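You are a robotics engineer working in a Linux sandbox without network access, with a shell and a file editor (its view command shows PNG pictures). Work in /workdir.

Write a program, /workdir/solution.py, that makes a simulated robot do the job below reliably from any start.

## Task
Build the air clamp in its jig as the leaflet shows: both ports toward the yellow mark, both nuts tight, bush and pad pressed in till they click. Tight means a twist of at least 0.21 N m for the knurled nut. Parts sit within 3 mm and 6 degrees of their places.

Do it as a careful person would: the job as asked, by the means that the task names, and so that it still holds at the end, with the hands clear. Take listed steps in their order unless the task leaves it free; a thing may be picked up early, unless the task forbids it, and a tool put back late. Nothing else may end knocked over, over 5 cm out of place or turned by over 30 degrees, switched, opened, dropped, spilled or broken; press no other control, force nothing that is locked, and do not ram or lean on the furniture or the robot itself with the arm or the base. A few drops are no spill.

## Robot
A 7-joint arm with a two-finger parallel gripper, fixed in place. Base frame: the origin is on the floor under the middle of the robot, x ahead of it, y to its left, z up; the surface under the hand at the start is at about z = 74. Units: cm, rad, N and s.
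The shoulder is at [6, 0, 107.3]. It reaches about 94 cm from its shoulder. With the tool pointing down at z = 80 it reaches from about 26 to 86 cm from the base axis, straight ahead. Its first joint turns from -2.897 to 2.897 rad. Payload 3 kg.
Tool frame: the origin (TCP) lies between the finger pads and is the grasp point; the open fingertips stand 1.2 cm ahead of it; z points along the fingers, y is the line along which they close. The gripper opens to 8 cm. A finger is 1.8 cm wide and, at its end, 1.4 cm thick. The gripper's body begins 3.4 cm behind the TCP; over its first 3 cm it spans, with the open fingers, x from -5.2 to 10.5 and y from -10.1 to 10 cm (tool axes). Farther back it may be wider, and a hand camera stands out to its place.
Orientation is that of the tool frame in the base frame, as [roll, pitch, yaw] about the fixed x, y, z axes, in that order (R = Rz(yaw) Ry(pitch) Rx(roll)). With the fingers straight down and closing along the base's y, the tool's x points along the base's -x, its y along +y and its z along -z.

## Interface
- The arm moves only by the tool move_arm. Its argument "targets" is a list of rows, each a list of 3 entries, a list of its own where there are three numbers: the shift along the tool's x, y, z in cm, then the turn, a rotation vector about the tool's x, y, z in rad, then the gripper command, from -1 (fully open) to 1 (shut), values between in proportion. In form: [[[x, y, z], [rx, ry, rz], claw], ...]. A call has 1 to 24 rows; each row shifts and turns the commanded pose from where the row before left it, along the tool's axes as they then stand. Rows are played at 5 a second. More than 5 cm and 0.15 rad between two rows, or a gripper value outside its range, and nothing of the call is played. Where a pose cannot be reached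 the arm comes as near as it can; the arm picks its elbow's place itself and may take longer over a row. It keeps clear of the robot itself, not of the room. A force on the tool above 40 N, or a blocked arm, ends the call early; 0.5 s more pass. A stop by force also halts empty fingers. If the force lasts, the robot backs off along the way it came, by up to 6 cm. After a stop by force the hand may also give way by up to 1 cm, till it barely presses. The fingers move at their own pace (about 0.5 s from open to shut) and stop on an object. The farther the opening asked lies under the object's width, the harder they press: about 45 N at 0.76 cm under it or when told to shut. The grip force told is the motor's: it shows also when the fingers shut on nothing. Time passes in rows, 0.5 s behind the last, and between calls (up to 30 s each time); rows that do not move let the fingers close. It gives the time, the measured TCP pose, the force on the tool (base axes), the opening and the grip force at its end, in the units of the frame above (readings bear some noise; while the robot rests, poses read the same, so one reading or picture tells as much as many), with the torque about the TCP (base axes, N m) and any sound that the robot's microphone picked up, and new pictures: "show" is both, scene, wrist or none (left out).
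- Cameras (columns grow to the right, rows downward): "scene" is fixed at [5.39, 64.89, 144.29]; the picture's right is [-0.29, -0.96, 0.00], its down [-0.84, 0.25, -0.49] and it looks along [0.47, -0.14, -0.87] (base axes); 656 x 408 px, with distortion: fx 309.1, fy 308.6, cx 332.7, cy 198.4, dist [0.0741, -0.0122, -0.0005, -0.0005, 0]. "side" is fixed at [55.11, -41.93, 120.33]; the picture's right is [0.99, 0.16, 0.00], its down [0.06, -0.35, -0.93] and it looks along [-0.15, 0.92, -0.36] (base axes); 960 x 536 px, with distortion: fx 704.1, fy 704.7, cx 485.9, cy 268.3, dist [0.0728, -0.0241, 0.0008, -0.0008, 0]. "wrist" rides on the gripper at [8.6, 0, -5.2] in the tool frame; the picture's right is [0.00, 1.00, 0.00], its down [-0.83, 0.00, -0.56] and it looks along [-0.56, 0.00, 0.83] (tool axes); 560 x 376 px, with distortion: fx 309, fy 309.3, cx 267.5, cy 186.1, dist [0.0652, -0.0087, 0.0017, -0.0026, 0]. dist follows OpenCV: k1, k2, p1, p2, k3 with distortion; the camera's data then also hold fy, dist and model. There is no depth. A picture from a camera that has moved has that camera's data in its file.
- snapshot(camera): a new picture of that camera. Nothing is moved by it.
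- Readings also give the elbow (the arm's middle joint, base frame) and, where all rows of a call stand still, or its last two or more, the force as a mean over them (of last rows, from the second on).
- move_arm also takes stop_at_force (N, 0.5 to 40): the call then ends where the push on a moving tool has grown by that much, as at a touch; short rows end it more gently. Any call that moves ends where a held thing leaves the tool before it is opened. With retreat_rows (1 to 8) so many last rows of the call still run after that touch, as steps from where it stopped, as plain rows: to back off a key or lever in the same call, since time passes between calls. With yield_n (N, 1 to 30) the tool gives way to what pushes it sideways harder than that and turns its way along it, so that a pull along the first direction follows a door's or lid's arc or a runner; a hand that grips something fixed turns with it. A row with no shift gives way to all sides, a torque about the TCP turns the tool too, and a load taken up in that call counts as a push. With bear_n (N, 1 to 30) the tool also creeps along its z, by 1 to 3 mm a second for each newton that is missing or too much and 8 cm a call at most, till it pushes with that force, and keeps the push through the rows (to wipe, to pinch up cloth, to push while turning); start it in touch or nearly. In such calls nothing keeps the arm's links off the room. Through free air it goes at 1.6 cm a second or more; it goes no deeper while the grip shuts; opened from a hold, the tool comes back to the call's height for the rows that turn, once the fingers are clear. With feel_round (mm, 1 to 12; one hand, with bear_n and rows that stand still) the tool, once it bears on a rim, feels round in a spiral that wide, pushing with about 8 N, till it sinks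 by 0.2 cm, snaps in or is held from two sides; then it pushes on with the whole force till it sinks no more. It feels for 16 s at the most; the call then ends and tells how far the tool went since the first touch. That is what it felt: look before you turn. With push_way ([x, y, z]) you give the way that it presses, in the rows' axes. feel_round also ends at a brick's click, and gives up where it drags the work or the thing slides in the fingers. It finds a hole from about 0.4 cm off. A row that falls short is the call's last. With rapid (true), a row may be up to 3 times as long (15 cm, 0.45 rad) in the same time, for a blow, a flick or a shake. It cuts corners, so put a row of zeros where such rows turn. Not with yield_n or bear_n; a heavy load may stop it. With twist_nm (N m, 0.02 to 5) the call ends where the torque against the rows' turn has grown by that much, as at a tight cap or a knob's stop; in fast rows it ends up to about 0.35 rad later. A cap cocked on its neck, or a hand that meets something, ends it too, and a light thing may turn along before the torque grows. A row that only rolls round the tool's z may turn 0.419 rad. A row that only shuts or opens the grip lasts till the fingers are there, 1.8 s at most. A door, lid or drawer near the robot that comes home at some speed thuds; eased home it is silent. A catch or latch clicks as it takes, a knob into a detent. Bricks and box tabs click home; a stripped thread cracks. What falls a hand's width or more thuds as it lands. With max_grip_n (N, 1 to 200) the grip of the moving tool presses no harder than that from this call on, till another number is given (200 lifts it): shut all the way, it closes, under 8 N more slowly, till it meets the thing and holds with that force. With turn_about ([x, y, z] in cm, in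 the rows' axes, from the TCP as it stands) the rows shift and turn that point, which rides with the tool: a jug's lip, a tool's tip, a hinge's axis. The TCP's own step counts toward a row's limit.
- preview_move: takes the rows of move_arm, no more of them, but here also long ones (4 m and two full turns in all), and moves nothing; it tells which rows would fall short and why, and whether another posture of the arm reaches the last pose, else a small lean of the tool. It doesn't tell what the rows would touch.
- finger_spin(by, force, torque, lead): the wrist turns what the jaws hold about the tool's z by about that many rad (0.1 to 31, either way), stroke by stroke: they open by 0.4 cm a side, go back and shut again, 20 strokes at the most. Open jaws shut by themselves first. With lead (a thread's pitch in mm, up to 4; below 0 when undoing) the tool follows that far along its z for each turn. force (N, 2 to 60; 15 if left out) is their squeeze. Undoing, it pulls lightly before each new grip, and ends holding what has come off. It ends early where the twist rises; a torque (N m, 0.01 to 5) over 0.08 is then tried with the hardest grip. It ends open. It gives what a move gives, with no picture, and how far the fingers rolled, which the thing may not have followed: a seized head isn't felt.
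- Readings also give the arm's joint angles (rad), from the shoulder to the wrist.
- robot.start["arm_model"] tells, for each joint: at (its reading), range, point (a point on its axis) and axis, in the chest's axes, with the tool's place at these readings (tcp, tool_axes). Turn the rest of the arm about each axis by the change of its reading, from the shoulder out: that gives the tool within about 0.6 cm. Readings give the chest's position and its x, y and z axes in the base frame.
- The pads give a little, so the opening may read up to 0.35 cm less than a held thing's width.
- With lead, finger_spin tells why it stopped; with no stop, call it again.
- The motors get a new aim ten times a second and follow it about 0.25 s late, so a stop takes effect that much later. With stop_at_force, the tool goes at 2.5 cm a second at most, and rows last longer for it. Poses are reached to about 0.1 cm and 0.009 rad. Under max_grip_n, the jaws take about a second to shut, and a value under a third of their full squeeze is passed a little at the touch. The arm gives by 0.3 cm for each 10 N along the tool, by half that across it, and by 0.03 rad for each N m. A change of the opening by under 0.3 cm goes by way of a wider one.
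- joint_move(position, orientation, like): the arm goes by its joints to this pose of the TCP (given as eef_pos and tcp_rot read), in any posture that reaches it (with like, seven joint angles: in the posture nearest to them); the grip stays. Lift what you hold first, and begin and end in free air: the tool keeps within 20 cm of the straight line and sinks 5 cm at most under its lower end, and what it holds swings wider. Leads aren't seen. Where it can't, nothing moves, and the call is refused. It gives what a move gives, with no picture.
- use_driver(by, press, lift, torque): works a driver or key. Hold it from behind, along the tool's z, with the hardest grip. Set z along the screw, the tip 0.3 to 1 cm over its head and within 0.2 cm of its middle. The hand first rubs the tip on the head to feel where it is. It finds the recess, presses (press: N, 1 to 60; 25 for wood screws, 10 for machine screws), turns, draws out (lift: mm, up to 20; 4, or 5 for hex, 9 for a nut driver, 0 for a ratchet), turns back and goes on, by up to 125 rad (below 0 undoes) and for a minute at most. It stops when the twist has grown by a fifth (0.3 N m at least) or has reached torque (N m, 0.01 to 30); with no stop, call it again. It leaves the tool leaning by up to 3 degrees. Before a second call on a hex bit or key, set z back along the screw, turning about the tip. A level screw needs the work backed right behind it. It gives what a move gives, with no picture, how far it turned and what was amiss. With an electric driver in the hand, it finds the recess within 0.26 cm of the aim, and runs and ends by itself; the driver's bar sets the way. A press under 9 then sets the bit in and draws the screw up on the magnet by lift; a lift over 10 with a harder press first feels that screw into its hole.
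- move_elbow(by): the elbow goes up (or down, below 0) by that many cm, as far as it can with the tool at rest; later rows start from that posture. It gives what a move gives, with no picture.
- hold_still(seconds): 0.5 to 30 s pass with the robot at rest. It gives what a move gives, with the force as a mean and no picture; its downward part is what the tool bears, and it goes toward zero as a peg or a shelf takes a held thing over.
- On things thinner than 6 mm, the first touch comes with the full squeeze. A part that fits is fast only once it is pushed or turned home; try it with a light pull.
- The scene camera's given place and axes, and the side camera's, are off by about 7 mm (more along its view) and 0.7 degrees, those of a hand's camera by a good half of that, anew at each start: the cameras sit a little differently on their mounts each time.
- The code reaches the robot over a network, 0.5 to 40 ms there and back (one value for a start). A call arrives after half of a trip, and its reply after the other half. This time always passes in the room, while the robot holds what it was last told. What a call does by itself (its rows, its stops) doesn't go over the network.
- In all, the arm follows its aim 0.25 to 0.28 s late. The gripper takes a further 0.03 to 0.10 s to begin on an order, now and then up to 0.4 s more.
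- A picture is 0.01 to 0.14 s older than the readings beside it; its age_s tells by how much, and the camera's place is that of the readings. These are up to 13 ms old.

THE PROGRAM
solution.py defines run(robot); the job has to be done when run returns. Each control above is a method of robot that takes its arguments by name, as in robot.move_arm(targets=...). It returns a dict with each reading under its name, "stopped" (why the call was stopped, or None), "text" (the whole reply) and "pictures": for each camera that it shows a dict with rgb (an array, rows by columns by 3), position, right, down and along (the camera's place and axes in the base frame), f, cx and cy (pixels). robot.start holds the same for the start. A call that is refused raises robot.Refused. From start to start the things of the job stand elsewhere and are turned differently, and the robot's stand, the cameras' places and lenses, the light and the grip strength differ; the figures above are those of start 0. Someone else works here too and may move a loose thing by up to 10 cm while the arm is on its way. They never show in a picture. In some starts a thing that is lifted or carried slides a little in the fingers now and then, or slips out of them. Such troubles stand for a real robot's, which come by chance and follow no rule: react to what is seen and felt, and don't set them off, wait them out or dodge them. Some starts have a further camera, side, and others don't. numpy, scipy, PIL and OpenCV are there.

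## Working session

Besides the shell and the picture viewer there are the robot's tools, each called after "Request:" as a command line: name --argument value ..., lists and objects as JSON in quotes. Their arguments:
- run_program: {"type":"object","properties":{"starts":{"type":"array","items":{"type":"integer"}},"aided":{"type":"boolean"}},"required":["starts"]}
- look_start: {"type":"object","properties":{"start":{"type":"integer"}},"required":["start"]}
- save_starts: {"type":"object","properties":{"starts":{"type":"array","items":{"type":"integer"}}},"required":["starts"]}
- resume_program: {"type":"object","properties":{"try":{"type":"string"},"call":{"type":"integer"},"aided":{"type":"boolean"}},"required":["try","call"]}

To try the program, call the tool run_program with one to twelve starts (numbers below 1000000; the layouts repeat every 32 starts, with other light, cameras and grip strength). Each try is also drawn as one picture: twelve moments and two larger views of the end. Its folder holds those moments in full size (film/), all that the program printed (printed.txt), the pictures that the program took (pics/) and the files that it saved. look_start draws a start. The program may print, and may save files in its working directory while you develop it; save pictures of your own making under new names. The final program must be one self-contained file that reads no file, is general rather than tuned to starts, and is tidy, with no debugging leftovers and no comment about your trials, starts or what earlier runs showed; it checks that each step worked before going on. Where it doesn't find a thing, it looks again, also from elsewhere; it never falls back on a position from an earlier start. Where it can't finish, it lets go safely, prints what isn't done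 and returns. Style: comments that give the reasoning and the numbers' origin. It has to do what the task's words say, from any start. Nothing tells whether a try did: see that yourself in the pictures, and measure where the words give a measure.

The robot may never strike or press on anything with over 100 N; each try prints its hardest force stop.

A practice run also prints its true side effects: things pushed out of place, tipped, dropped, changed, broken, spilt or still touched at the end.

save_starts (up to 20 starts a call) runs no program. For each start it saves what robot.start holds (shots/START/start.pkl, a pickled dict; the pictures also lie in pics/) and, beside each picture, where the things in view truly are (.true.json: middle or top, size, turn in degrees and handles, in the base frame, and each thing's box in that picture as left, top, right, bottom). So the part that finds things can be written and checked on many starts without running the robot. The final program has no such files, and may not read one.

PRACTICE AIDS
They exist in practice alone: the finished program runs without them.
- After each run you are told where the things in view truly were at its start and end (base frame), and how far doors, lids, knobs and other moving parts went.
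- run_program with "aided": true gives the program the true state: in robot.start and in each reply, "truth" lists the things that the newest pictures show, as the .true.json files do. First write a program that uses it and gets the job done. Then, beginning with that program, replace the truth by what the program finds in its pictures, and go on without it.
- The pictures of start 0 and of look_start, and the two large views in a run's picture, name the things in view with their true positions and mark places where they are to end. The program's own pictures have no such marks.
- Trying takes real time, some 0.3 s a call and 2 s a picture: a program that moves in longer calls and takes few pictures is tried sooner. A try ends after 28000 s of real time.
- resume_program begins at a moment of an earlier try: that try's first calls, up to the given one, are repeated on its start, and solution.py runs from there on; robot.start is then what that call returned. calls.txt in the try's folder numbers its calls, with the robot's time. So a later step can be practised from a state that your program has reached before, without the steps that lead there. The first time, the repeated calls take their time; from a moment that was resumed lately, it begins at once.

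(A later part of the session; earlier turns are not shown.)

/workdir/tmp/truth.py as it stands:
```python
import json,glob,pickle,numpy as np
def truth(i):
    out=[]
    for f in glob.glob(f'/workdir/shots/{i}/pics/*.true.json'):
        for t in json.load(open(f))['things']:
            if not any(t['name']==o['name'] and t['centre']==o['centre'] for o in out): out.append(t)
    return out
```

```bash
cd /workdir; sed -n 255,290p runs/034_start79/log.txt | cut -c1-220; cat tmp/show.py; cat tmp/t34.py; cat tmp/common.py
```

```text
> search 
   #119 t302 move_arm 7  -> -32.95 11.01 104.15  F[-0. -0.  0.]  op 0.02  aim[-0.4  -0.16 -0.15]
   #120 t306 move_arm 16 {'show': 'wrist'} -> -17.47 -0.44 104.07  F[ 0. -0. -0.]  op 0.02  aim[-0.17 -0.3  -0.07]
   #121 t308 move_arm 7 {'show': 'wrist'} -> -26.33 -9.07 103.92  F[-0. -1. -1.]  op 0.02  aim[ 0.05 -0.11  0.08]
   #122 t310 move_arm 7 {'show': 'wrist'} -> -38.34 -8.17 103.88  F[ 0.  1. -0.]  op 0.02  aim[0.05 0.13 0.12]
      find [] -> []
      find ['ring'] -> [('ring', '(-32.88 11.55 74.00 | yaw 44.8 tilt 0.0 0.0)')]
> examine ring 
   #123 t311 move_arm 2  -> -38.33 -8.17 103.87  F[-1. -1. -1.]  op 0.02  aim[0.01 0.05 0.05]
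   #124 t314 move_arm 13  -> -41.98 0.25 103.48  F[-0. -0.  0.]  op 8.00  aim[ 0.04  0.12 -0.01]
   #125 t316 move_arm 4 {'show': 'wrist'} -> -41.98 0.26 103.50  F[1. 0. 0.]  op 8.00  aim[ 0.03  0.12 -0.03]
   #126 t317 move_arm 2  -> -41.92 0.27 104.07  F[ 1.  1. -0.]  op 8.00  aim[-0.05  0.02 -0.07]
   #127 t321 move_arm 19  -> -29.51 9.43 104.16  F[-0. -0.  0.]  op 8.00 out of reach, approached as far as the arm can: row 18 (row 18: the arm is stretched; short by 0.8 cm and 0.087 rad) aim[ 0.53  0.59 -0.16]
   #128 t322 move_arm 2  -> -29.48 9.36 104.38  F[ 1. -1. -0.]  op 8.00 out of reach, approached as far as the arm can: row 1 (row 1: the arm is stretched; short by 2.2 cm and 0.0 rad) aim[-0.03  0.07  4.62]
   elbow [20.72, 27.88, 115.3] -> [6.95, 3.15, 139.52] [1.023, 1.075, 0.225, 0.463, -0.194, 1.609, -0.81] -> [0.997, -0.155, 0.084, 2.197, 0.016, 1.101, -0.014]
   #129 t325 joint_move 0  -> -21.02 -17.99 109.02  F[ 0. -0.  0.] h1.87 Mz0.01 op 8.00  aim[-8.46 27.35 -4.64]
   #130 t326 move_arm 2  -> -21.03 -17.97 109.01  F[ 0.  0. -0.]  op 8.00  aim[ 0.01 -0.02  0.01]
   #131 t329 move_arm 11  -> -28.97 10.22 94.12  F[-0.  1. -0.]  op 8.00  aim[-0.01 -0.21 -0.12]
   #132 t331 move_arm 7 {'show': 'wrist'} -> -29.06 10.02 88.71  F[ 0.  1. -0.]  op 8.00  aim[ 0.08 -0.01 -0.07]
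< examine None v52
   #133 t335 move_arm 7  -> -28.87 10.08 102.01  F[ 0. -1.  0.]  op 8.00 out of reach, approached as far as the arm can: row 7 (row 7: the arm is stretched; short by 2.1 cm and 0.0 rad) aim[-0.17 -0.07  1.99]
> overview 0.00 
   #134 t336 move_arm 3  -> -28.82 9.82 103.04  F[ 0. -0.  0.]  op 8.00 out of reach, approached as far as the arm can: row 1 (row 1: the arm is stretched; short by 1.2 cm and 0.0 rad) aim[-0.04  0.27  5.96]
   elbow [21.27, 27.84, 114.66] -> [7.69, 2.95, 139.68] [1.045, 1.086, 0.108, 0.468, -0.099, 1.588, -0.925] -> [1.087, -0.155, -0.009, 2.197, -0.005, 1.098, 0.002]
   #135 t339 joint_move 0  -> -20.62 -17.79 109.01  F[-0.  0.  0.] h1.86 Mz0.00 op 8.00  aim[-8.21 27.6  -5.97]
   #136 t343 move_arm 17 {'show': 'wrist'} -> 19.42 -27.78 106.94  F[ 0. -0.  0.]  op 8.00  aim[0.08 0.1  0.06]
   #137 t346 move_arm 10 {'show': 'wrist'} -> -1.88 -21.95 106.80  F[-1. -0. -1.]  op 8.00  aim[-0.23 -0.01  0.2 ]
   #138 t348 move_arm 10 {'show': 'wrist'} -> -24.33 -23.67 107.14  F[-0.  0. -1.]  op 8.00  aim[-0.08  0.2  -0.14]
   #139 t351 move_arm 10 {'show': 'wrist'} -> -29.29 -4.06 107.18  F[-0. -0.  1.]  op 8.00  aim[ 0.08  0.2  -0.18]
   #140 t353 move_arm 9 {'show': 'wrist'} -> -9.74 0.38 106.82  F[-0.  0.  0.]  op 8.00  aim[-0.16 -0.24  0.18]
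   #141 t355 move_arm 9 {'show': 'wrist'} -> 9.55 -1.52 106.92  F[ 0. -0.  0.]  op 8.00  aim[ 0.19 -0.22  0.08]
   #142 t358 move_arm 9 {'show': 'wrist'} -> 27.86 -9.48 107.09  F[ 0. -1.  0.]  op 8.00  aim[ 0.08  0.14 -0.09]
< overview  
      find [] -> []
      find ['ring'] -> [('ring', '(-32.91 11.55 74.00 | yaw 45.2 tilt 0.0 0.0)')]
   #143 t360 move_arm 1  -> 27.86 -9.48 107.09  F[ 1.  0. -0.]  op 8.00  aim[ 0.03  0.04 -0.03]
"""show.py RUNDIR zoom v1 v2 ... : overlays of the fits made in these views"""
from common import *
g=load('a','b','c'); globals().update(g)
def opened(run):
    D=pickle.load(open(glob.glob(f'/workdir/runs/{run}*/log.pkl')[0],'rb'))
    mount=Mount.__new__(Mount); mount.pose=Pose(*D['mount'])
    def mk(k,h,p,R):
        q=Part(k,Pose(p,R)); q.held=h; return q
    def get(n):
        e=D['views'][n]; parts=[mk(*x) for x in e['parts']]; fits={}
        for x in e['fits']: fits[x[0],x[1]]=mk(*x)
        fits=list(fits.values())
        held=[f for f in fits if f.held] or [p for p in parts if p.held]
        v=View(e['reading'],mount,held[0] if held else None); v.n=n
        others=[p for p in parts if not any(f.kind==p.kind and f.held==p.held and np.linalg.norm(f.pose.p-p.pose.p)<2 for f in fits)]+fits
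        return v,fits,others
    return D,get
if __name__=='__main__':
    D,get=opened(sys.argv[1]); ims=[]; size=int(sys.argv[2])
    for n in sys.argv[3:]:
        full=n.endswith('f'); n=int(n.rstrip('f')); v,fits,others=get(n)
        if full or not fits: im=overlay(g,v,others,others,zoom=size/376,box=(0,0,560,376))
        else:
            px=np.vstack([Match(f,v,others,2).pixels if Match(f,v,others,2).count else np.array([[280,188]]) for f in fits[:1]])
            c=(px.min(0)+px.max(0))/2; r=min(187,max(30,(px.max(0)-px.min(0)).max()/2+22)); c=np.clip(c,r,(560-r,376-r))
            im=overlay(g,v,fits,others,zoom=size/(2*r),box=tuple(np.r_[c-r,c+r].astype(int)))
        cv2.putText(im,str(n),(4,18),0,0.6,(255,255,0),2); ims.append(im)
    montage(ims,max(1,1700//max(i.shape[1] for i in ims)),'/workdir/tmp/o.png')
"""recognise() on recorded examine views"""
from common import *
g=load('a','b','c','d','e','f','g'); globals().update(g)
import re
def job_at(run,n):
    D=pickle.load(open(glob.glob(f'/workdir/runs/{run}*/log.pkl')[0],'rb'))
    j=state(g,run,D['states'][0][0]); j.arm.mount.pose=Pose(*D['mount'])
    j.parts=[]
    for k,h,p,R in D['views'][n]['parts']:
        q=Part(k,Pose(p,R)); q.held=h; q.fitted=k=='jig' or (apart(p,D['jig'][0])<5 and p[2]>74.5); j.parts.append(q)
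    j.jig=j.parts[0]
    return D,j
def test(run,ns,kind,drop_last=True,at=None):
    D,j=job_at(run,ns[-1])
    views=[View(D['views'][n]['reading'],j.arm.mount) for n in ns]
    guess=j.parts.pop() if drop_last else None
    if guess is not None and guess.kind!=kind: j.parts.append(guess); guess=None
    if guess is None: guess=Part(kind,Pose(at))
    t=time.time()
    plan=Plan(guess.middle,3.0+guess.shape.reach,0.15)
    places=stray_places(kind,views,plan,j.floors(),j.parts)[:2]
    part=recognise(guess,places,views,j.parts)
    s='%s %s places %s -> '%(run,ns,np.round(places,1).tolist())
    if part:
        s+='middle %s tilt %.2f floor %.2f sup %.2f/%.2f'%(part.middle,part.pose.tilt,part.floor,*support(part,views,j.parts))
        j.parts.append(part); o=j.options(part,part.pose); s+=' options %d'%len(o); s+=' best %s'%sorted([(round(m,2),k) for k,(m,t) in o.items()])[-2:]
        if o and part.pose.tilt>ASKEW:
            holds=[(m,t_.inverse()@part.pose) for m,t_ in o.values()]
            hold,pose,tool=landing(part,holds,j.free_places(part)[:12],j.obstacles([part]),j.bench_z); s+=' landing tilt %.2f hold %s'%(pose.tilt,hold.apply(UP*GRIPS[kind].waist))
    print(s,'%.1fs'%(time.time()-t))
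    return j,part,views
if __name__=='__main__':
    ims=[]
    for a in (('024_start48',(19,20,21),'washer',False,(58.8,48.4,74.8)),('024_start52',(22,23,24),'washer'),('024_start58',(22,23,24),'washer'),('024_start44',(38,39,40),'washer'),('024_start44',(22,23,24),'washer'),('026_start65',(23,24,25),'ring'),('024_start52',(25,26,27),'washer'),('026_start65',(32,33,34),'barrel')):
        if a[0]=='026_start65' and a[2]=='ring':
            D,j=job_at(a[0],25); r=[p for p in j.parts if p.kind=='ring' and p.pose.p[2]>75][0]; j.parts.remove(r); j.parts.append(r)
            job_at0=job_at; job_at=lambda *x:(D,j); j,part,views=test(*a); job_at=job_at0
        else: j,part,views=test(*a)
        if part:
            for v in views:
                c=v.project(part.middle); r=40 if part.kind!='barrel' else 90; c=np.clip(c,r,(560-r,376-r))
                v.image=v.image**0.6
                ims.append(overlay(g,v,[part],j.parts,zoom=140/r,box=tuple(np.r_[c-r,c+r].astype(int))))
    montage(ims,6,'o.png')
import sys, pickle, glob, json, time
sys.path.insert(0,'/workdir/tmp')
import numpy as np, cv2
np.set_printoptions(precision=2, suppress=True, linewidth=200)
def load(*mods):
    g={}
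    src=''.join(open(f).read() for m in mods for f in sorted(glob.glob(f'/workdir/src/{m}_*.py')))
    open('/workdir/tmp/_cat.py','w').write(src)
    exec(compile(src,'/workdir/tmp/_cat.py','exec'),g)
    return g
def montage(ims, cols, path, scale=1.0):
    ims=[cv2.resize(i,None,fx=scale,fy=scale,interpolation=cv2.INTER_AREA if scale<1 else cv2.INTER_CUBIC) if scale!=1 else i for i in ims]
    h=max(i.shape[0] for i in ims); w=max(i.shape[1] for i in ims)
    rows=(len(ims)+cols-1)//cols
    out=np.zeros((rows*h,cols*w,3),np.uint8)
    for k,i in enumerate(ims):
        out[k//cols*h:k//cols*h+i.shape[0],k%cols*w:k%cols*w+i.shape[1]]=i
    cv2.imwrite(path,out[...,::-1])
from truth import truth
NAMES={'rear end block':'rear block','front end block':'front block','buffer ring':'ring','cylinder barrel':'barrel','piston rod':'piston','stroke spacer':'spacer','flat washer':'washer','rod bush':'bush','pressure pad':'pad','knurled nut':'nut'}
def true_parts(i):
    out=[]
    for t in truth(i%32):
        k=NAMES.get(t['name'])
        if not k: continue
        c=np.array(t['centre'],float); yaw=np.radians(t['yaw'])
        if 'block' in k: c[:2]-=0.85*np.array([np.cos(yaw-np.pi/2),np.sin(yaw-np.pi/2)])
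        c[2]=t['foot_top_z'][0]
        out.append((k,c,yaw))
    return out
def overlay(g, view, parts, others=(), zoom=3, box=None, radius=2.0, pad=12):
    im=np.clip(view.image*170,0,255).astype(np.uint8)
    ms=[g['Match'](p,view,others,radius) for p in parts]; ms=[m for m in ms if m.count]
    if box is None:
        if not ms: return np.zeros((10,10,3),np.uint8)
        px=np.vstack([m.pixels for m in ms]); box=(*np.maximum(px.min(0)-pad,0).astype(int),*(px.max(0)+pad).astype(int))
    x0,y0,x1,y1=box
    im=cv2.resize(im[y0:y1,x0:x1],None,fx=zoom,fy=zoom,interpolation=cv2.INTER_CUBIC)
    for m in ms:
        for p,f,o in zip(m.pixels,m.found,m.offset):
            c=(0,255,0) if f and abs(o)<1 else (255,0,255) if f else (255,0,0)
            q=((p-(x0,y0)+0.5)*zoom-0.5)
            cv2.circle(im,tuple(int(round(x)) for x in q),1,c,-1)
    return im
def survey(g,s):
    n0,jp,jy,log=pickle.load(open(f'/workdir/runs/007_start{s}/log.pkl','rb'))
    mp,mR,ps=pickle.load(open(f'/workdir/tmp/found{s}.pkl','rb'))
    mount=g['Mount'](log[0]); mount.pose=g['Pose'](mp,mR)
    views=[g['View'](r,mount) for r in log]
    parts=[g['Part'](k,g['standing'](*p,y)) for k,p,y in ps]
    return views,parts
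def state(g,run,name):
    D=pickle.load(open(glob.glob(f'/workdir/runs/{run}*/log.pkl')[0],'rb'))
    s=[x for x in D['states'] if x[0]==name][0][2]
    Part,Pose,Room=g['Part'],g['Pose'],g['Room']
    class R: start=D['views'][0]['reading']
    j=g['Assembly'](R)
    j.parts=[]
    for k,p,Rm,extra in s['parts']:
        j.parts.append(Part(k,Pose(p,Rm))); vars(j.parts[-1]).update(extra)
    j.jig=j.parts[0]; j.built={k:j.parts[i] for k,i in s['built'].items()}; j.wanted=s['wanted']; j.bench_z=s['bench_z']; j.arm.mount.pose=Pose(*s['mount'])
    j.room=Room.__new__(Room); j.room.z=s['room'][0]; j.room.borders=[Pose(*b) for b in s['room'][1]]; j.room.spheres=s['room'][2]
    return j
```

```bash
cd /workdir/tmp; python3 show.py 034_start79 420 v50 v51 v52; echo done
```

```text
doneTraceback (most recent call last):
  File "/workdir/tmp/show.py", line 21, in <module>
    full=n.endswith('f'); n=int(n.rstrip('f')); v,fits,others=get(n)
                            ~~~^^^^^^^^^^^^^^^
ValueError: invalid literal for int() with base 10: 'v50'
```

```bash
cd /workdir/tmp; python3 show.py 034_start79 376 47f 48f 49f 50f 51f 52f; sed -n 326,341p ../runs/034_start79/log.txt | cut -c1-220; sed -n 1,120p ../src/z_dev.py
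```

```text
      find ['ring'] -> [('ring', '(-32.89 11.55 74.00 | yaw 44.4 tilt 0.0 0.0)')]
> examine ring 
   #170 t424 move_arm 2  -> 32.92 -18.98 106.96  F[ 1.  0. -0.]  op 8.00  aim[-0.04  0.01  0.01]
   #171 t427 move_arm 15  -> -4.77 -19.68 93.89  F[-1. -1.  0.]  op 8.00  aim[-0.02 -0.04  0.11]
   #172 t429 move_arm 7 {'show': 'wrist'} -> -4.68 -19.54 88.46  F[ 0. -0.  0.]  op 8.00  aim[-0.11 -0.18  0.18]
   #173 t430 move_arm 2  -> -4.80 -19.56 88.54  F[-1.  0. -1.]  op 8.00  aim[ 0.09 -0.03  0.1 ]
   #174 t435 move_arm 19  -> 1.96 -21.19 88.67  F[-1.  1.  1.]  op 8.00  aim[-0.06  0.14 -0.03]
   #175 t436 move_arm 4 {'show': 'wrist'} -> 1.95 -21.18 88.67  F[-0.  0. -1.]  op 8.00  aim[-0.05  0.13 -0.03]
   #176 t437 move_arm 2  -> 1.95 -21.18 88.67  F[ 0.  0. -0.]  op 8.00  aim[-0.01  0.04 -0.01]
   #177 t441 move_arm 19  -> 0.95 -14.32 88.59  F[ 0.  0. -0.]  op 8.00  aim[0.05 0.03 0.07]
   #178 t443 move_arm 4 {'show': 'wrist'} -> 1.03 -14.32 88.58  F[ 0. -1. -0.]  op 8.00  aim[-0.03  0.02  0.06]
< examine None v79
   #179 t445 move_arm 7  -> 0.84 -14.41 104.16  F[-1.  1. -1.]  op 8.00  aim[ 0.18  0.11 -0.16]
!! search not found: ring
!! recover not found: ring
!! attempt not found: ring


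# ---- development logging (not part of the final program)
import pickle as _pk, traceback as _tb, time as _time, os as _os, glob as _glob
np.set_printoptions(precision=2, suppress=True, linewidth=250)
_LOG = []; _VIEWS = []; _N = [0]; _JOB = []; _STATES = []
_KNOWN = ('t:', 'eef_pos', 'tcp_rot', 'ft_force', 'mean force', 'moment', 'opening', 'grasp_force', 'joint', 'elbow', 'chest')
def _log(*a):
    _LOG.append(' '.join(str(x) for x in a))
def _pp(pose):
    J = _JOB[0].jig
    q = (standing(*J.pose.p[:2], 0, J.pose.yaw).inverse() @ pose) if J else pose
    return '(%.2f %.2f %.2f | yaw %.1f tilt %.1f %.1f)' % (*q.p, np.degrees(q.yaw), *np.degrees(q.R[:2, 2]))
class _Robot:
    def __init__(self, robot):
        self._r = robot; self.start = robot.start; self.Refused = robot.Refused
    def __getattr__(self, name):
        f = getattr(self._r, name)
        def call(**k):
            r = _slip(f, k) if name == 'move_arm' and SLIPS else f(**k); _N[0] += 1
            if name in ('move_elbow', 'joint_move'): _log('   elbow', _JOB[0].arm.reading['elbow'], '->', r['elbow'], _JOB[0].arm.reading['joint angles'], '->', r['joint angles'])
            o = {a: b for a, b in k.items() if a not in ('targets', 'like', 'position', 'orientation')}
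            if 'eef_pos' in r:
                t = tool_pose(r); extra = ' | '.join(l for l in r['text'].split('\n') if l and not l.startswith(_KNOWN) and 'picture' not in l[:12])
                _log('   #%d t%.0f %s %d %s -> %s F%s %s op %.2f %s' % (_N[0], r['t'], name, len(k.get('targets', ())), o or '', _pp(t)[1:].split('|')[0], np.array(r['ft_force']).round(0), 'h%.2f Mz%.2f' % (wrap(heading_of(t.R) - _JOB[0].jig.pose.yaw), r['moment'][2]) if name != 'move_arm' or 'bear_n' in k or 'twist_nm' in k else '', r['opening'], extra), 'aim%s' % ((_JOB[0].arm.aim.p - t.p) @ _JOB[0].jig.pose.R) if _JOB[0].jig and not r['stopped'] else '')
            else:
                _log('   #%d %s' % (_N[0], name), r['text'][:300])
            return r
        return call
def _dump(j):
    idx = {id(p): k for k, p in enumerate(j.parts)}
    return dict(parts=[(p.kind, p.pose.p.copy(), p.pose.R.copy(), {a: b for a, b in vars(p).items() if a not in ('kind', 'shape', 'pose')}) for p in j.parts],
                built={k: idx.get(id(p)) for k, p in j.built.items()}, wanted=list(j.wanted), bench_z=j.bench_z, claw=j.arm.claw,
                mount=(j.arm.mount.pose.p, j.arm.mount.pose.R), room=j.room and (j.room.z, [(b.p, b.R) for b in j.room.borders], j.room.spheres))
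def _restore(j, s):
    j.parts = []
    for k, p, R, extra in s['parts']:
        j.parts.append(Part(k, Pose(p, R))); vars(j.parts[-1]).update(extra)
    j.jig = j.parts[0]; j.built = {k: j.parts[i] for k, i in s['built'].items()}; j.wanted = s['wanted']; j.bench_z = s['bench_z']
    j.held = next((p for p in j.parts if p.held), None); j.arm.claw = s['claw']; j.arm.mount.pose = Pose(*s['mount'])
    j.room = Room.__new__(Room); j.room.z = s['room'][0]; j.room.borders = [Pose(*b) for b in s['room'][1]]; j.room.spheres = s['room'][2]
def _wrap(cls, name):
    f = getattr(cls, name)
    def w(self, *a, **k):
        _log('>', name, *[x.kind if isinstance(x, Part) else ('%.2f' % x if isinstance(x, float) else x) for x in a if isinstance(x, (Part, str, float))], '@%d' % _N[0] if name == 'attempt' else '')
        if name == 'attempt': _STATES.append((a[0], _N[0], _dump(self)))
        try:
            r = f(self, *a, **k)
        except Trouble as e:
            _log('!!', name, e); raise
        h = self.held
        if name == 'examine': _log('<', name, r and (r.kind, _pp(r.pose), 'tilt %.2f az %.2f' % (r.pose.tilt, r.azimuth)), 'v%d' % (len(_VIEWS) - 1))
        elif h or r is not None:
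            _log('<', name, ('held ' + _pp(h.world(self.arm.tool))) if h else '', np.round(r, 2) if isinstance(r, float) or (isinstance(r, tuple) and isinstance(r[0], float)) else (r if isinstance(r, bool) else ''))
        return r
    setattr(cls, name, w)
for _c in (Worker, Assembly):
    for _n in [n for n in vars(_c) if n in ('attempt', 'search', 'recover', 'pick', 'line_up', 'lower', 'let_go', 'set_down', 'press_home', 'run_down', 'restage', 'tighten', 'confirm', 'overview', 'make_room', 'check_pegs', 'examine', 'stand_up', 'dislodge', 'wrench', 'empty_hand', 'withdraw')]:
        _wrap(_c, _n)
_fit = fit
def fit(parts, views, others=(), *a, **k):
    before = [p.pose for p in parts]
    _fit(parts, views, others, *a, **k)
    if _JOB and _JOB[0].room is not None and len(parts) == 1 and any(parts[0] is p for p in _JOB[0].parts):
        p = parts[0]; sc = support(p, views[-1:], others)
        _log('      fit v%d/%d %s %s d%s sup %.2f/%.2f' % (views[-1].n, len(views), p.kind, _pp(p.world(views[-1].tool)), p.pose.p - before[0].p, *sc), ('hand %s' % p.pose.p) if p.held else '')
        _VIEWS[views[-1].n]['fits'].append((p.kind, p.held, p.pose.p, p.pose.R))
_fp = find_parts
def find_parts(kinds, *a, **k):
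    r = _fp(kinds, *a, **k)
    _log('      find', kinds if len(kinds) < 5 else len(kinds), '->', [(p.kind, _pp(p.pose)) for p in r] if len(r) < 4 else len(r))
    return r
_look = Worker.look
def _lk(self):
    v = _look(self); v.n = len(_VIEWS)
    r = {k: x for k, x in self.arm.reading.items() if k != 'truth'}
    _VIEWS.append(dict(reading=r, call=_N[0], fits=[], parts=[(p.kind, p.held, p.pose.p, p.pose.R) for p in self.parts]))
    return v
Worker.look = _lk
_init = Worker.__init__
def _in(self, robot):
    _JOB[:] = [self]; _init(self, robot)
Worker.__init__ = _in
_run = run
DROPS = None
SLIPS = None; SEED = 0; _SL = dict(part=None, row=None, done=set(), rng=None)
#DEV#
def _drop(j, kind, lean, height):
    part = j.loose(kind)[0]
    if getattr(j, '_done', None) == (kind, lean, height): return
    opts = j.make_room(part, part.pose)
    _, tool = max(opts.values(), key=lambda o: o[0])
    j.pick(part, tool)
    spheres = j.obstacles()
    for up, place, tw in product((0, 1.5, 3, 4.5, 6), j.free_places(part)[3:30], (0.3, 0.0, -0.4, 0.7, 2.9)):
        pose = part.shape.laid(place + UP * (height + up), tool_axes(bearing(place) + tw, lean) @ part.pose.R)
        t = pose @ part.pose.inverse()
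        if reachable(t) and clearance(t, 8.0, spheres, j.bench_z) > 1.0: break
    else: raise Trouble('no drop pose')
    _log('   drop at', _pp(pose), 'tilt %.2f up %.1f' % (pose.tilt, up))
    j.travel(t)
    j.arm.set_opening(8.0); j.arm.play([], rest=4)
    j._done = (kind, lean, height)
    j.arm.play(j.arm.line(j.arm.aim.shifted(UP * 8.0)))
    j.parts.remove(part); j.held = None
    raise Mishap('dropped on purpose')
def _wdrop(j, n):
    rng = np.random.default_rng(int(j.jig.pose.p[0] * 1e4) + n)
    if getattr(j, '_done', None) == n:
        part = j._last = j.parts[-1]
        _log('   recovered', part.kind, part.peg, _pp(part.pose))
        j.restage(part, lambda *a: True)
        return
    j._done = n
    for part in [p for p in j.loose('washer') if p.peg][:1]:
        opts = j.make_room(part, part.pose)
        j.pick(part, max(opts.values(), key=lambda o: o[0])[1])
        h, off = rng.uniform(0, 8), polar(rng.uniform(0, 6.3), rng.uniform(0, 0.9))
        _log('   drop at', h, np.linalg.norm(off))
        j.arm.play(j.arm.line(j.arm.aim.shifted(UP * h + off)), rest=2)
```

View /workdir/tmp/o.png

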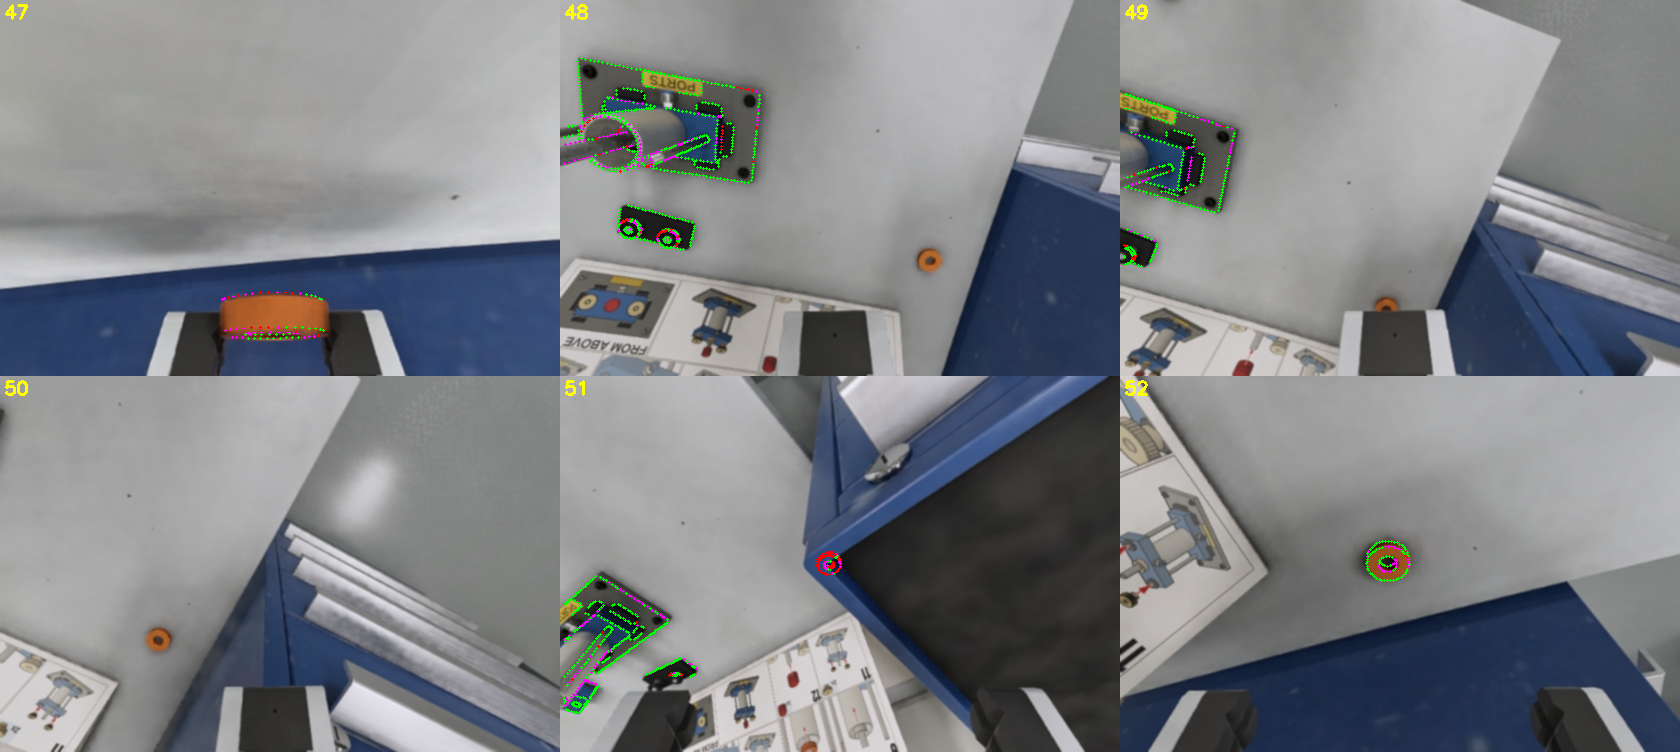

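```bash
cd /workdir; sed -n 486,580p runs/034_start85/log.txt | cut -c1-260; echo; sed -n 986,1003p runs/034_start83/log.txt | cut -c1-400
```

```text
< pick held (25.75 -16.33 77.02 | yaw 56.0 tilt -0.0 0.1) 
> line_up 88.22 
   #229 t582 move_arm 8  -> 26.02 -16.43 94.25  F[-0.  1. -0.]  op 2.06  aim[-0.14  0.03  0.23]
   drop at washer (-4.34 -0.11 92.94 | yaw 90.2 tilt -0.2 -0.1) op 0.02
   #230 t588 move_arm 12  -> -4.32 -0.11 94.20  F[ 0.  0. -0.]  op 0.02  
!! line_up stopped on the way: the held thing left the tool (test)
> let_go 0.30 
   #231 t589 move_arm 2  -> -4.33 -0.12 94.20  F[-0. -0. -0.]  op 2.90  aim[0.01 0.01 0.  ]
   #232 t593 move_arm 17 {'stop_at_force': 10.0, 'show': 'wrist'} -> -4.41 -0.00 99.26  F[ 0. -1.  0.]  op 2.90  aim[ 0.09 -0.11 -0.06]
> confirm washer 
      fit v87/1 washer (-4.33 -0.06 87.02 | yaw -0.0 tilt 0.0 0.0) d[ 0.02 -0.02 -0.  ] sup 0.34/0.48 
   #233 t594 move_arm 2  -> -4.41 -0.00 99.26  F[-0. -0.  0.]  op 2.90  aim[ 0.09 -0.11 -0.06]
   #234 t596 move_arm 7  -> -5.59 2.02 96.01  F[ 0. -0. -1.]  op 2.90 out of reach, approached as far as the arm can: row 6 (row 6: the arm is stretched; short by 0.3 cm and 0.035 rad) aim[-0.    0.09 -0.27]
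   #235 t597 move_arm 6  -> -5.73 1.83 97.11  F[-1. -1.  0.]  op 2.90 out of reach, approached as far as the arm can: row 1 (row 1: the arm is stretched; short by 1.1 cm and 0.0 rad) aim[ 0.14  0.18 11.9 ]
   elbow [28.95, 22.52, 112.49] -> [7.9, 2.02, 139.85] [0.724, 1.152, 0.164, 0.469, -0.342, 1.857, -0.531] -> [0.641, -0.157, 0.066, 2.199, 0.014, 1.1, -0.009]
   #236 t602 joint_move 0  -> -7.48 -20.90 109.09  F[-0.  0. -1.] h1.50 Mz0.01 op 2.90  aim[  1.75  22.74 -11.98]
   #237 t603 move_arm 2  -> -7.48 -20.90 109.10  F[-0.  0.  1.]  op 2.90  aim[ 0.    0.   -0.01]
   #238 t605 move_arm 9  -> -5.58 1.67 95.39  F[-0. -1.  0.]  op 2.90 out of reach, approached as far as the arm can: row 8 (row 8: the arm is stretched; short by 0.4 cm and 0.017 rad) aim[-0.01  0.44  0.35]
!! confirm stopped on the way: out of reach
> recover 
> empty_hand 
   #239 t606 move_arm 3  -> -5.57 1.64 95.48  F[-0.  1. -1.]  op 2.90  aim[-0.01  0.03 -0.09]
> search 
   #240 t607 move_arm 4  -> -5.64 1.52 96.48  F[ 0. -0. -0.]  op 2.90 out of reach, approached as far as the arm can: row 1 (row 1: the arm is stretched; short by 1.1 cm and 0.0 rad) aim[0.06 0.16 7.53]
   #241 t608 move_arm 6  -> -5.53 1.40 97.58  F[-0.  0. -0.]  op 2.90 out of reach, approached as far as the arm can: row 1 (row 1: the arm is stretched; short by 1.1 cm and 0.0 rad) aim[-0.11  0.12 11.43]
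   elbow [28.89, 22.53, 113.48] -> [8.35, 2.4, 139.88] [0.778, 1.122, -0.038, 0.508, -0.168, 1.854, -0.546] -> [0.682, -0.157, 0.023, 2.201, 0.003, 1.096, -0.005]
   #242 t611 joint_move 0  -> -7.30 -20.94 109.00  F[-2. -1.  0.] h1.50 Mz0.04 op 2.90  aim[  1.77  22.34 -11.42]
   #243 t614 move_arm 9 {'show': 'wrist'} -> 4.58 -6.93 103.94  F[0. 1. 0.]  op 2.90  aim[0.17 0.2  0.07]
   #244 t616 move_arm 7 {'show': 'wrist'} -> -6.28 -10.80 103.77  F[ 0.  0. -0.]  op 2.90  aim[-0.28 -0.15  0.24]
   #245 t618 move_arm 7 {'show': 'wrist'} -> -17.10 -5.07 104.24  F[-0. -0.  0.]  op 2.90  aim[ 0.02  0.04 -0.23]
      find [] -> []
   #246 t618 move_arm 1  -> -17.08 -5.07 104.25  F[ 0.  1. -0.]  op 2.90  aim[-0.01  0.01 -0.08]
> make_room washer 0.25 
< make_room  
> pick washer 
   #247 t621 move_arm 2  -> -17.08 -5.07 104.25  F[-1. -0.  0.]  op 2.90  aim[-0.01  0.01 -0.08]
   #248 t623 move_arm 9  -> -0.83 -17.76 94.02  F[-0.  1.  1.]  op 3.30  aim[ 0.2  -0.21 -0.01]
   #249 t626 move_arm 11 {'show': 'wrist'} -> -0.52 -17.90 82.13  F[0. 0. 1.]  op 3.30  aim[-0.11 -0.07  0.15]
      fit v91/1 washer (-0.58 -17.88 74.01 | yaw 78.7 tilt 0.0 0.0) d[0.1  0.04 0.  ] sup 0.90/1.00 
   #250 t630 move_arm 20 {'stop_at_force': 6.0, 'show': 'wrist'} -> -0.57 -17.94 75.47  F[0. 2. 0.]  op 3.30  aim[-0.01  0.06 -0.19]
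      fit v92/2 washer (-0.60 -17.87 74.01 | yaw 79.2 tilt 0.0 0.0) d[-0.01  0.02  0.  ] sup 0.87/1.00 
   #251 t632 move_arm 3  -> -0.64 -17.90 75.32  F[-0.  0. -0.]  op 3.30  aim[ 0.04  0.07 -0.17]
   #252 t633 move_arm 3  -> -0.63 -17.90 75.32  F[ 0.  1. -0.]  op 2.17  aim[ 0.02  0.07 -0.17]
   #253 t635 move_arm 7 {'show': 'wrist'} -> -0.63 -17.88 78.34  F[ 0. -0.  0.]  op 2.17  aim[ 0.02  0.05 -0.19]
      fit v93/1 washer (-0.66 -17.87 77.03 | yaw 79.1 tilt -0.1 0.8) d[-0.01  0.06 -0.  ] sup 0.93/0.75 hand [-0.01  0.01  1.31]
      fit v93/1 washer (-0.65 -17.86 77.03 | yaw 79.2 tilt -0.1 0.1) d[-0.01  0.05  0.  ] sup 0.94/0.75 hand [-0.02  0.01  1.31]
< pick held (-0.65 -17.86 77.03 | yaw 79.2 tilt -0.1 0.1) 
> line_up 88.22 
   #254 t637 move_arm 8  -> -0.55 -17.82 94.60  F[-0. -0. -0.]  op 2.17  aim[-0.06 -0.01 -0.07]
   #255 t639 move_arm 7  -> -4.52 -0.14 94.50  F[0. 0. 1.]  op 2.17  aim[0.18 0.06 0.03]
   #256 t641 move_arm 5 {'show': 'wrist'} -> -4.35 -0.08 92.64  F[-0.  0.  1.]  op 2.17  aim[ 0.01  0.   -0.11]
      fit v94/1 washer (-4.39 -0.07 91.32 | yaw 80.6 tilt 0.1 0.6) d[-0.01  0.01  0.01] sup 0.87/0.75 hand [-0.03  0.01  1.32]
      fit v94/1 washer (-4.38 -0.08 91.33 | yaw 80.6 tilt 0.2 0.2) d[0.   0.01 0.  ] sup 0.88/0.75 hand [-0.01  0.01  1.31]
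      fit v94/1 rear block (0.01 -0.11 75.02 | yaw 0.1 tilt 0.0 0.0) d[-0.05 -0.01  0.  ] sup 0.70/0.20 
   #257 t644 move_arm 12 {'stop_at_force': 6.0, 'show': 'wrist'} -> -4.34 -0.17 90.06  F[ 0.  1. -0.]  op 2.17  aim[-0.02  0.04 -0.23]
      fit v95/1 washer (-4.37 -0.15 88.74 | yaw 80.6 tilt -0.3 0.1) d[-0.01  0.    0.01] sup 0.88/0.75 hand [-0.02  0.01  1.32]
      fit v95/1 washer (-4.37 -0.16 88.75 | yaw 80.6 tilt -0.2 -0.1) d[0. 0. 0.] sup 0.90/0.75 hand [-0.01  0.02  1.31]
      fit v95/2 rear block (-0.00 -0.08 75.02 | yaw 0.2 tilt 0.0 0.0) d[0.01 0.03 0.  ] sup 0.94/0.19 
   #258 t645 move_arm 3  -> -4.41 -0.12 89.97  F[-1. -1. -1.]  op 2.17  aim[ 0.03  0.04 -0.14]
< line_up held (-4.44 -0.11 88.66 | yaw 80.6 tilt -0.2 -0.1) 
> lower 87.32 6.00 
   #259 t648 move_arm 10 {'stop_at_force': 6.0} -> -4.43 -0.10 88.74  F[ 1.  0. -1.]  op 2.17  aim[ 0.05  0.01 -0.25]
< lower held (-4.46 -0.09 87.43 | yaw 80.6 tilt -0.2 -0.1) False
> let_go 0.30 
   #260 t649 move_arm 2  -> -4.42 -0.08 88.91  F[-0.  1.  0.]  op 2.17  aim[ 0.04  0.   -0.17]
   #261 t650 move_arm 2  -> -4.50 -0.05 88.90  F[-0.  0.  1.]  op 2.87  aim[ 0.12 -0.03 -0.16]
   #262 t654 move_arm 17 {'stop_at_force': 10.0, 'show': 'wrist'} -> -4.37 -0.14 93.86  F[-0.  0. -1.]  op 2.87  aim[-0.01  0.06 -0.12]
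> confirm washer 
      fit v96/1 washer (-4.40 -0.09 87.02 | yaw 0.0 tilt 0.0 0.0) d[0. 0. 0.] sup 0.00/0.00 
   #263 t655 move_arm 2  -> -4.28 -0.25 95.91  F[ 0. -0.  0.]  op 2.87  aim[-0.11  0.17 -0.17]
   #264 t656 move_arm 6  -> -5.69 1.83 95.99  F[ 0.  0. -0.]  op 2.87  aim[ 0.03  0.25 -0.25]
   #265 t658 move_arm 4 {'show': 'wrist'} -> -5.69 1.80 95.96  F[ 0. -1. -0.]  op 2.87  aim[ 0.03  0.28 -0.22]
      fit v97/2 washer (-4.40 -0.09 87.02 | yaw 0.0 tilt 0.0 0.0) d[0. 0. 0.] sup 0.00/0.00 
   #266 t659 move_arm 2  -> -5.69 1.80 95.97  F[-0. -0.  0.]  op 2.87  aim[ 0.01  0.08 -0.08]
   #267 t663 move_arm 16  -> -6.48 -1.54 95.67  F[-0. -0.  1.]  op 2.87  aim[-0.06  0.12  0.07]
   #268 t664 move_arm 4 {'show': 'wrist'} -> -6.48 -1.54 95.66  F[-1. -0. -0.]  op 2.87  aim[-0.06  0.12  0.08]
      fit v98/3 washer (-4.40 -0.09 87.02 | yaw 0.0 tilt 0.0 0.0) d[0. 0. 0.] sup 0.00/0.00 
> examine washer 
   #269 t665 move_arm 3  -> -6.46 -1.56 99.38  F[0. 1. 0.]  op 2.87  aim[-0.04  0.06  0.07]
   #270 t671 move_arm 24  -> -7.23 -1.50 99.48  F[-0.  0.  0.]  op 7.94  aim[-0.06 -0.04 -0.03]
   #271 t673 move_arm 7  -> -7.50 -1.53 99.41  F[-0.  1.  0.]  op 7.94  aim[ 0.04 -0.02  0.04]
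   #272 t674 move_arm 4 {'show': 'wrist'} -> -7.49 -1.53 99.40  F[-1.  0.  0.]  op 7.94  aim[ 0.04 -0.01  0.05]
   #273 t675 move_arm 2  -> -7.50 -1.54 99.51  F[ 1. -0. -0.]  op 7.94  aim[ 0.02  0.   -0.06]
   #274 t679 move_arm 19  -> -1.81 -2.50 99.49  F[-0.  1. -1.]  op 7.94  aim[-0.24 -0.01 -0.04]
   #275 t681 move_arm 4 {'show': 'wrist'} -> -1.81 -2.50 99.49  F[0. 0. 0.]  op 7.94  aim[-0.23 -0.02 -0.04]
   #276 t682 move_arm 2  -> -1.81 -2.50 99.49  F[ 0. -0. -0.]  op 7.94  aim[-0.07 -0.01 -0.01]
   #277 t686 move_arm 19  -> -2.98 2.85 99.50  F[-1.  1.  1.]  op 7.94  aim[ 0.1   0.07 -0.05]
   #278 t688 move_arm 4 {'show': 'wrist'} -> -2.98 2.85 99.51  F[-0.  0. -0.]  op 7.94  aim[ 0.1   0.07 -0.06]
< examine None v101
!! confirm the washer is not in its place
> recover 
> empty_hand 
   #279 t695 move_arm 3  -> -2.98 2.85 99.51  F[-0. -0. -1.]  op 7.94  aim[ 0.03  0.02 -0.02]
> search 
   #280 t696 move_arm 2  -> -2.94 2.77 104.09  F[-1.  0. -1.]  op 7.94  aim[-0.    0.1  -0.08]

< examine ('nut', '(0.05 -5.83 75.47 | yaw 125.7 tilt -33.4 46.5)', 'tilt 1.57 az 1.41') v169
   #557 t1326 move_arm 5  -> 0.78 -3.84 104.00  F[ 1. -1. -0.]  op 8.02  aim[-0.03 -0.04 -0.01]
> stand_up nut 
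> dislodge nut 
> make_room nut 
< make_room  
   #558 t1333 move_arm 2  -> 0.76 -3.83 103.98  F[ 0.  0. -0.]  op 8.02  aim[-0.01 -0.05  0.01]
   #559 t1336 move_arm 9  -> -0.70 -5.50 93.85  F[-0. -1. -1.]  op 0.00  aim[ 0.17 -0.12  0.14]
   elbow [23.87, 2.8, 134.64] -> [24.11, 2.74, 134.38] [-0.187, 0.393, 0.843, 2.173, -2.857, 0.311, -0.557] -> [-0.183, 0.391, 0.841, 2.176, -2.855, 0.318, -0.56]
   #560 t1337 move_elbow 0 {'by': 20.0} -> -0.71 -5.51 93.84  F[ 0. -0. -0.] h-1.66 Mz-0.01 op 0.00 out of reach, approached as far as the arm can: row 1 aim[ 0.19 -0.1   0.15]
   #561 t1338 move_arm 10 {'show': 'wrist'} -> -0.59 -5.58 86.61  F[ 0. -1. -0.]  op 0.00 heard: pop | stops so far: 1, the hardest at 41 N | stopped in row 7: the force on the tool passed its limit at 41 N (the readings are from after the stop); the commanded pose is now the measured one 
!! dislodge stopped on the way: stopped in row 7: the force on the tool passed its limit at 41 N (the readings are from after the stop); the commanded pose is now the measured one
!! stand_up stopped on the way: stopped in row 7: the force on the tool passed its limit at 41 N (the readings are from after the stop); the commanded pose is now the measured one
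!! recover stopped on the way: stopped in row 7: the force on the tool passed its limit at 41 N (the readings are from after the stop); the commanded pose is now the measured one
> recover 
> empty_hand 
   #562 t1340 move_arm 3  -> -0.63 -5.55 86.61  F[-1. -3.  2.]  op 0.02 stops so far: 1, the hardest at 41 N aim[ 0.04 -0.03  0.  ]
> search 
```

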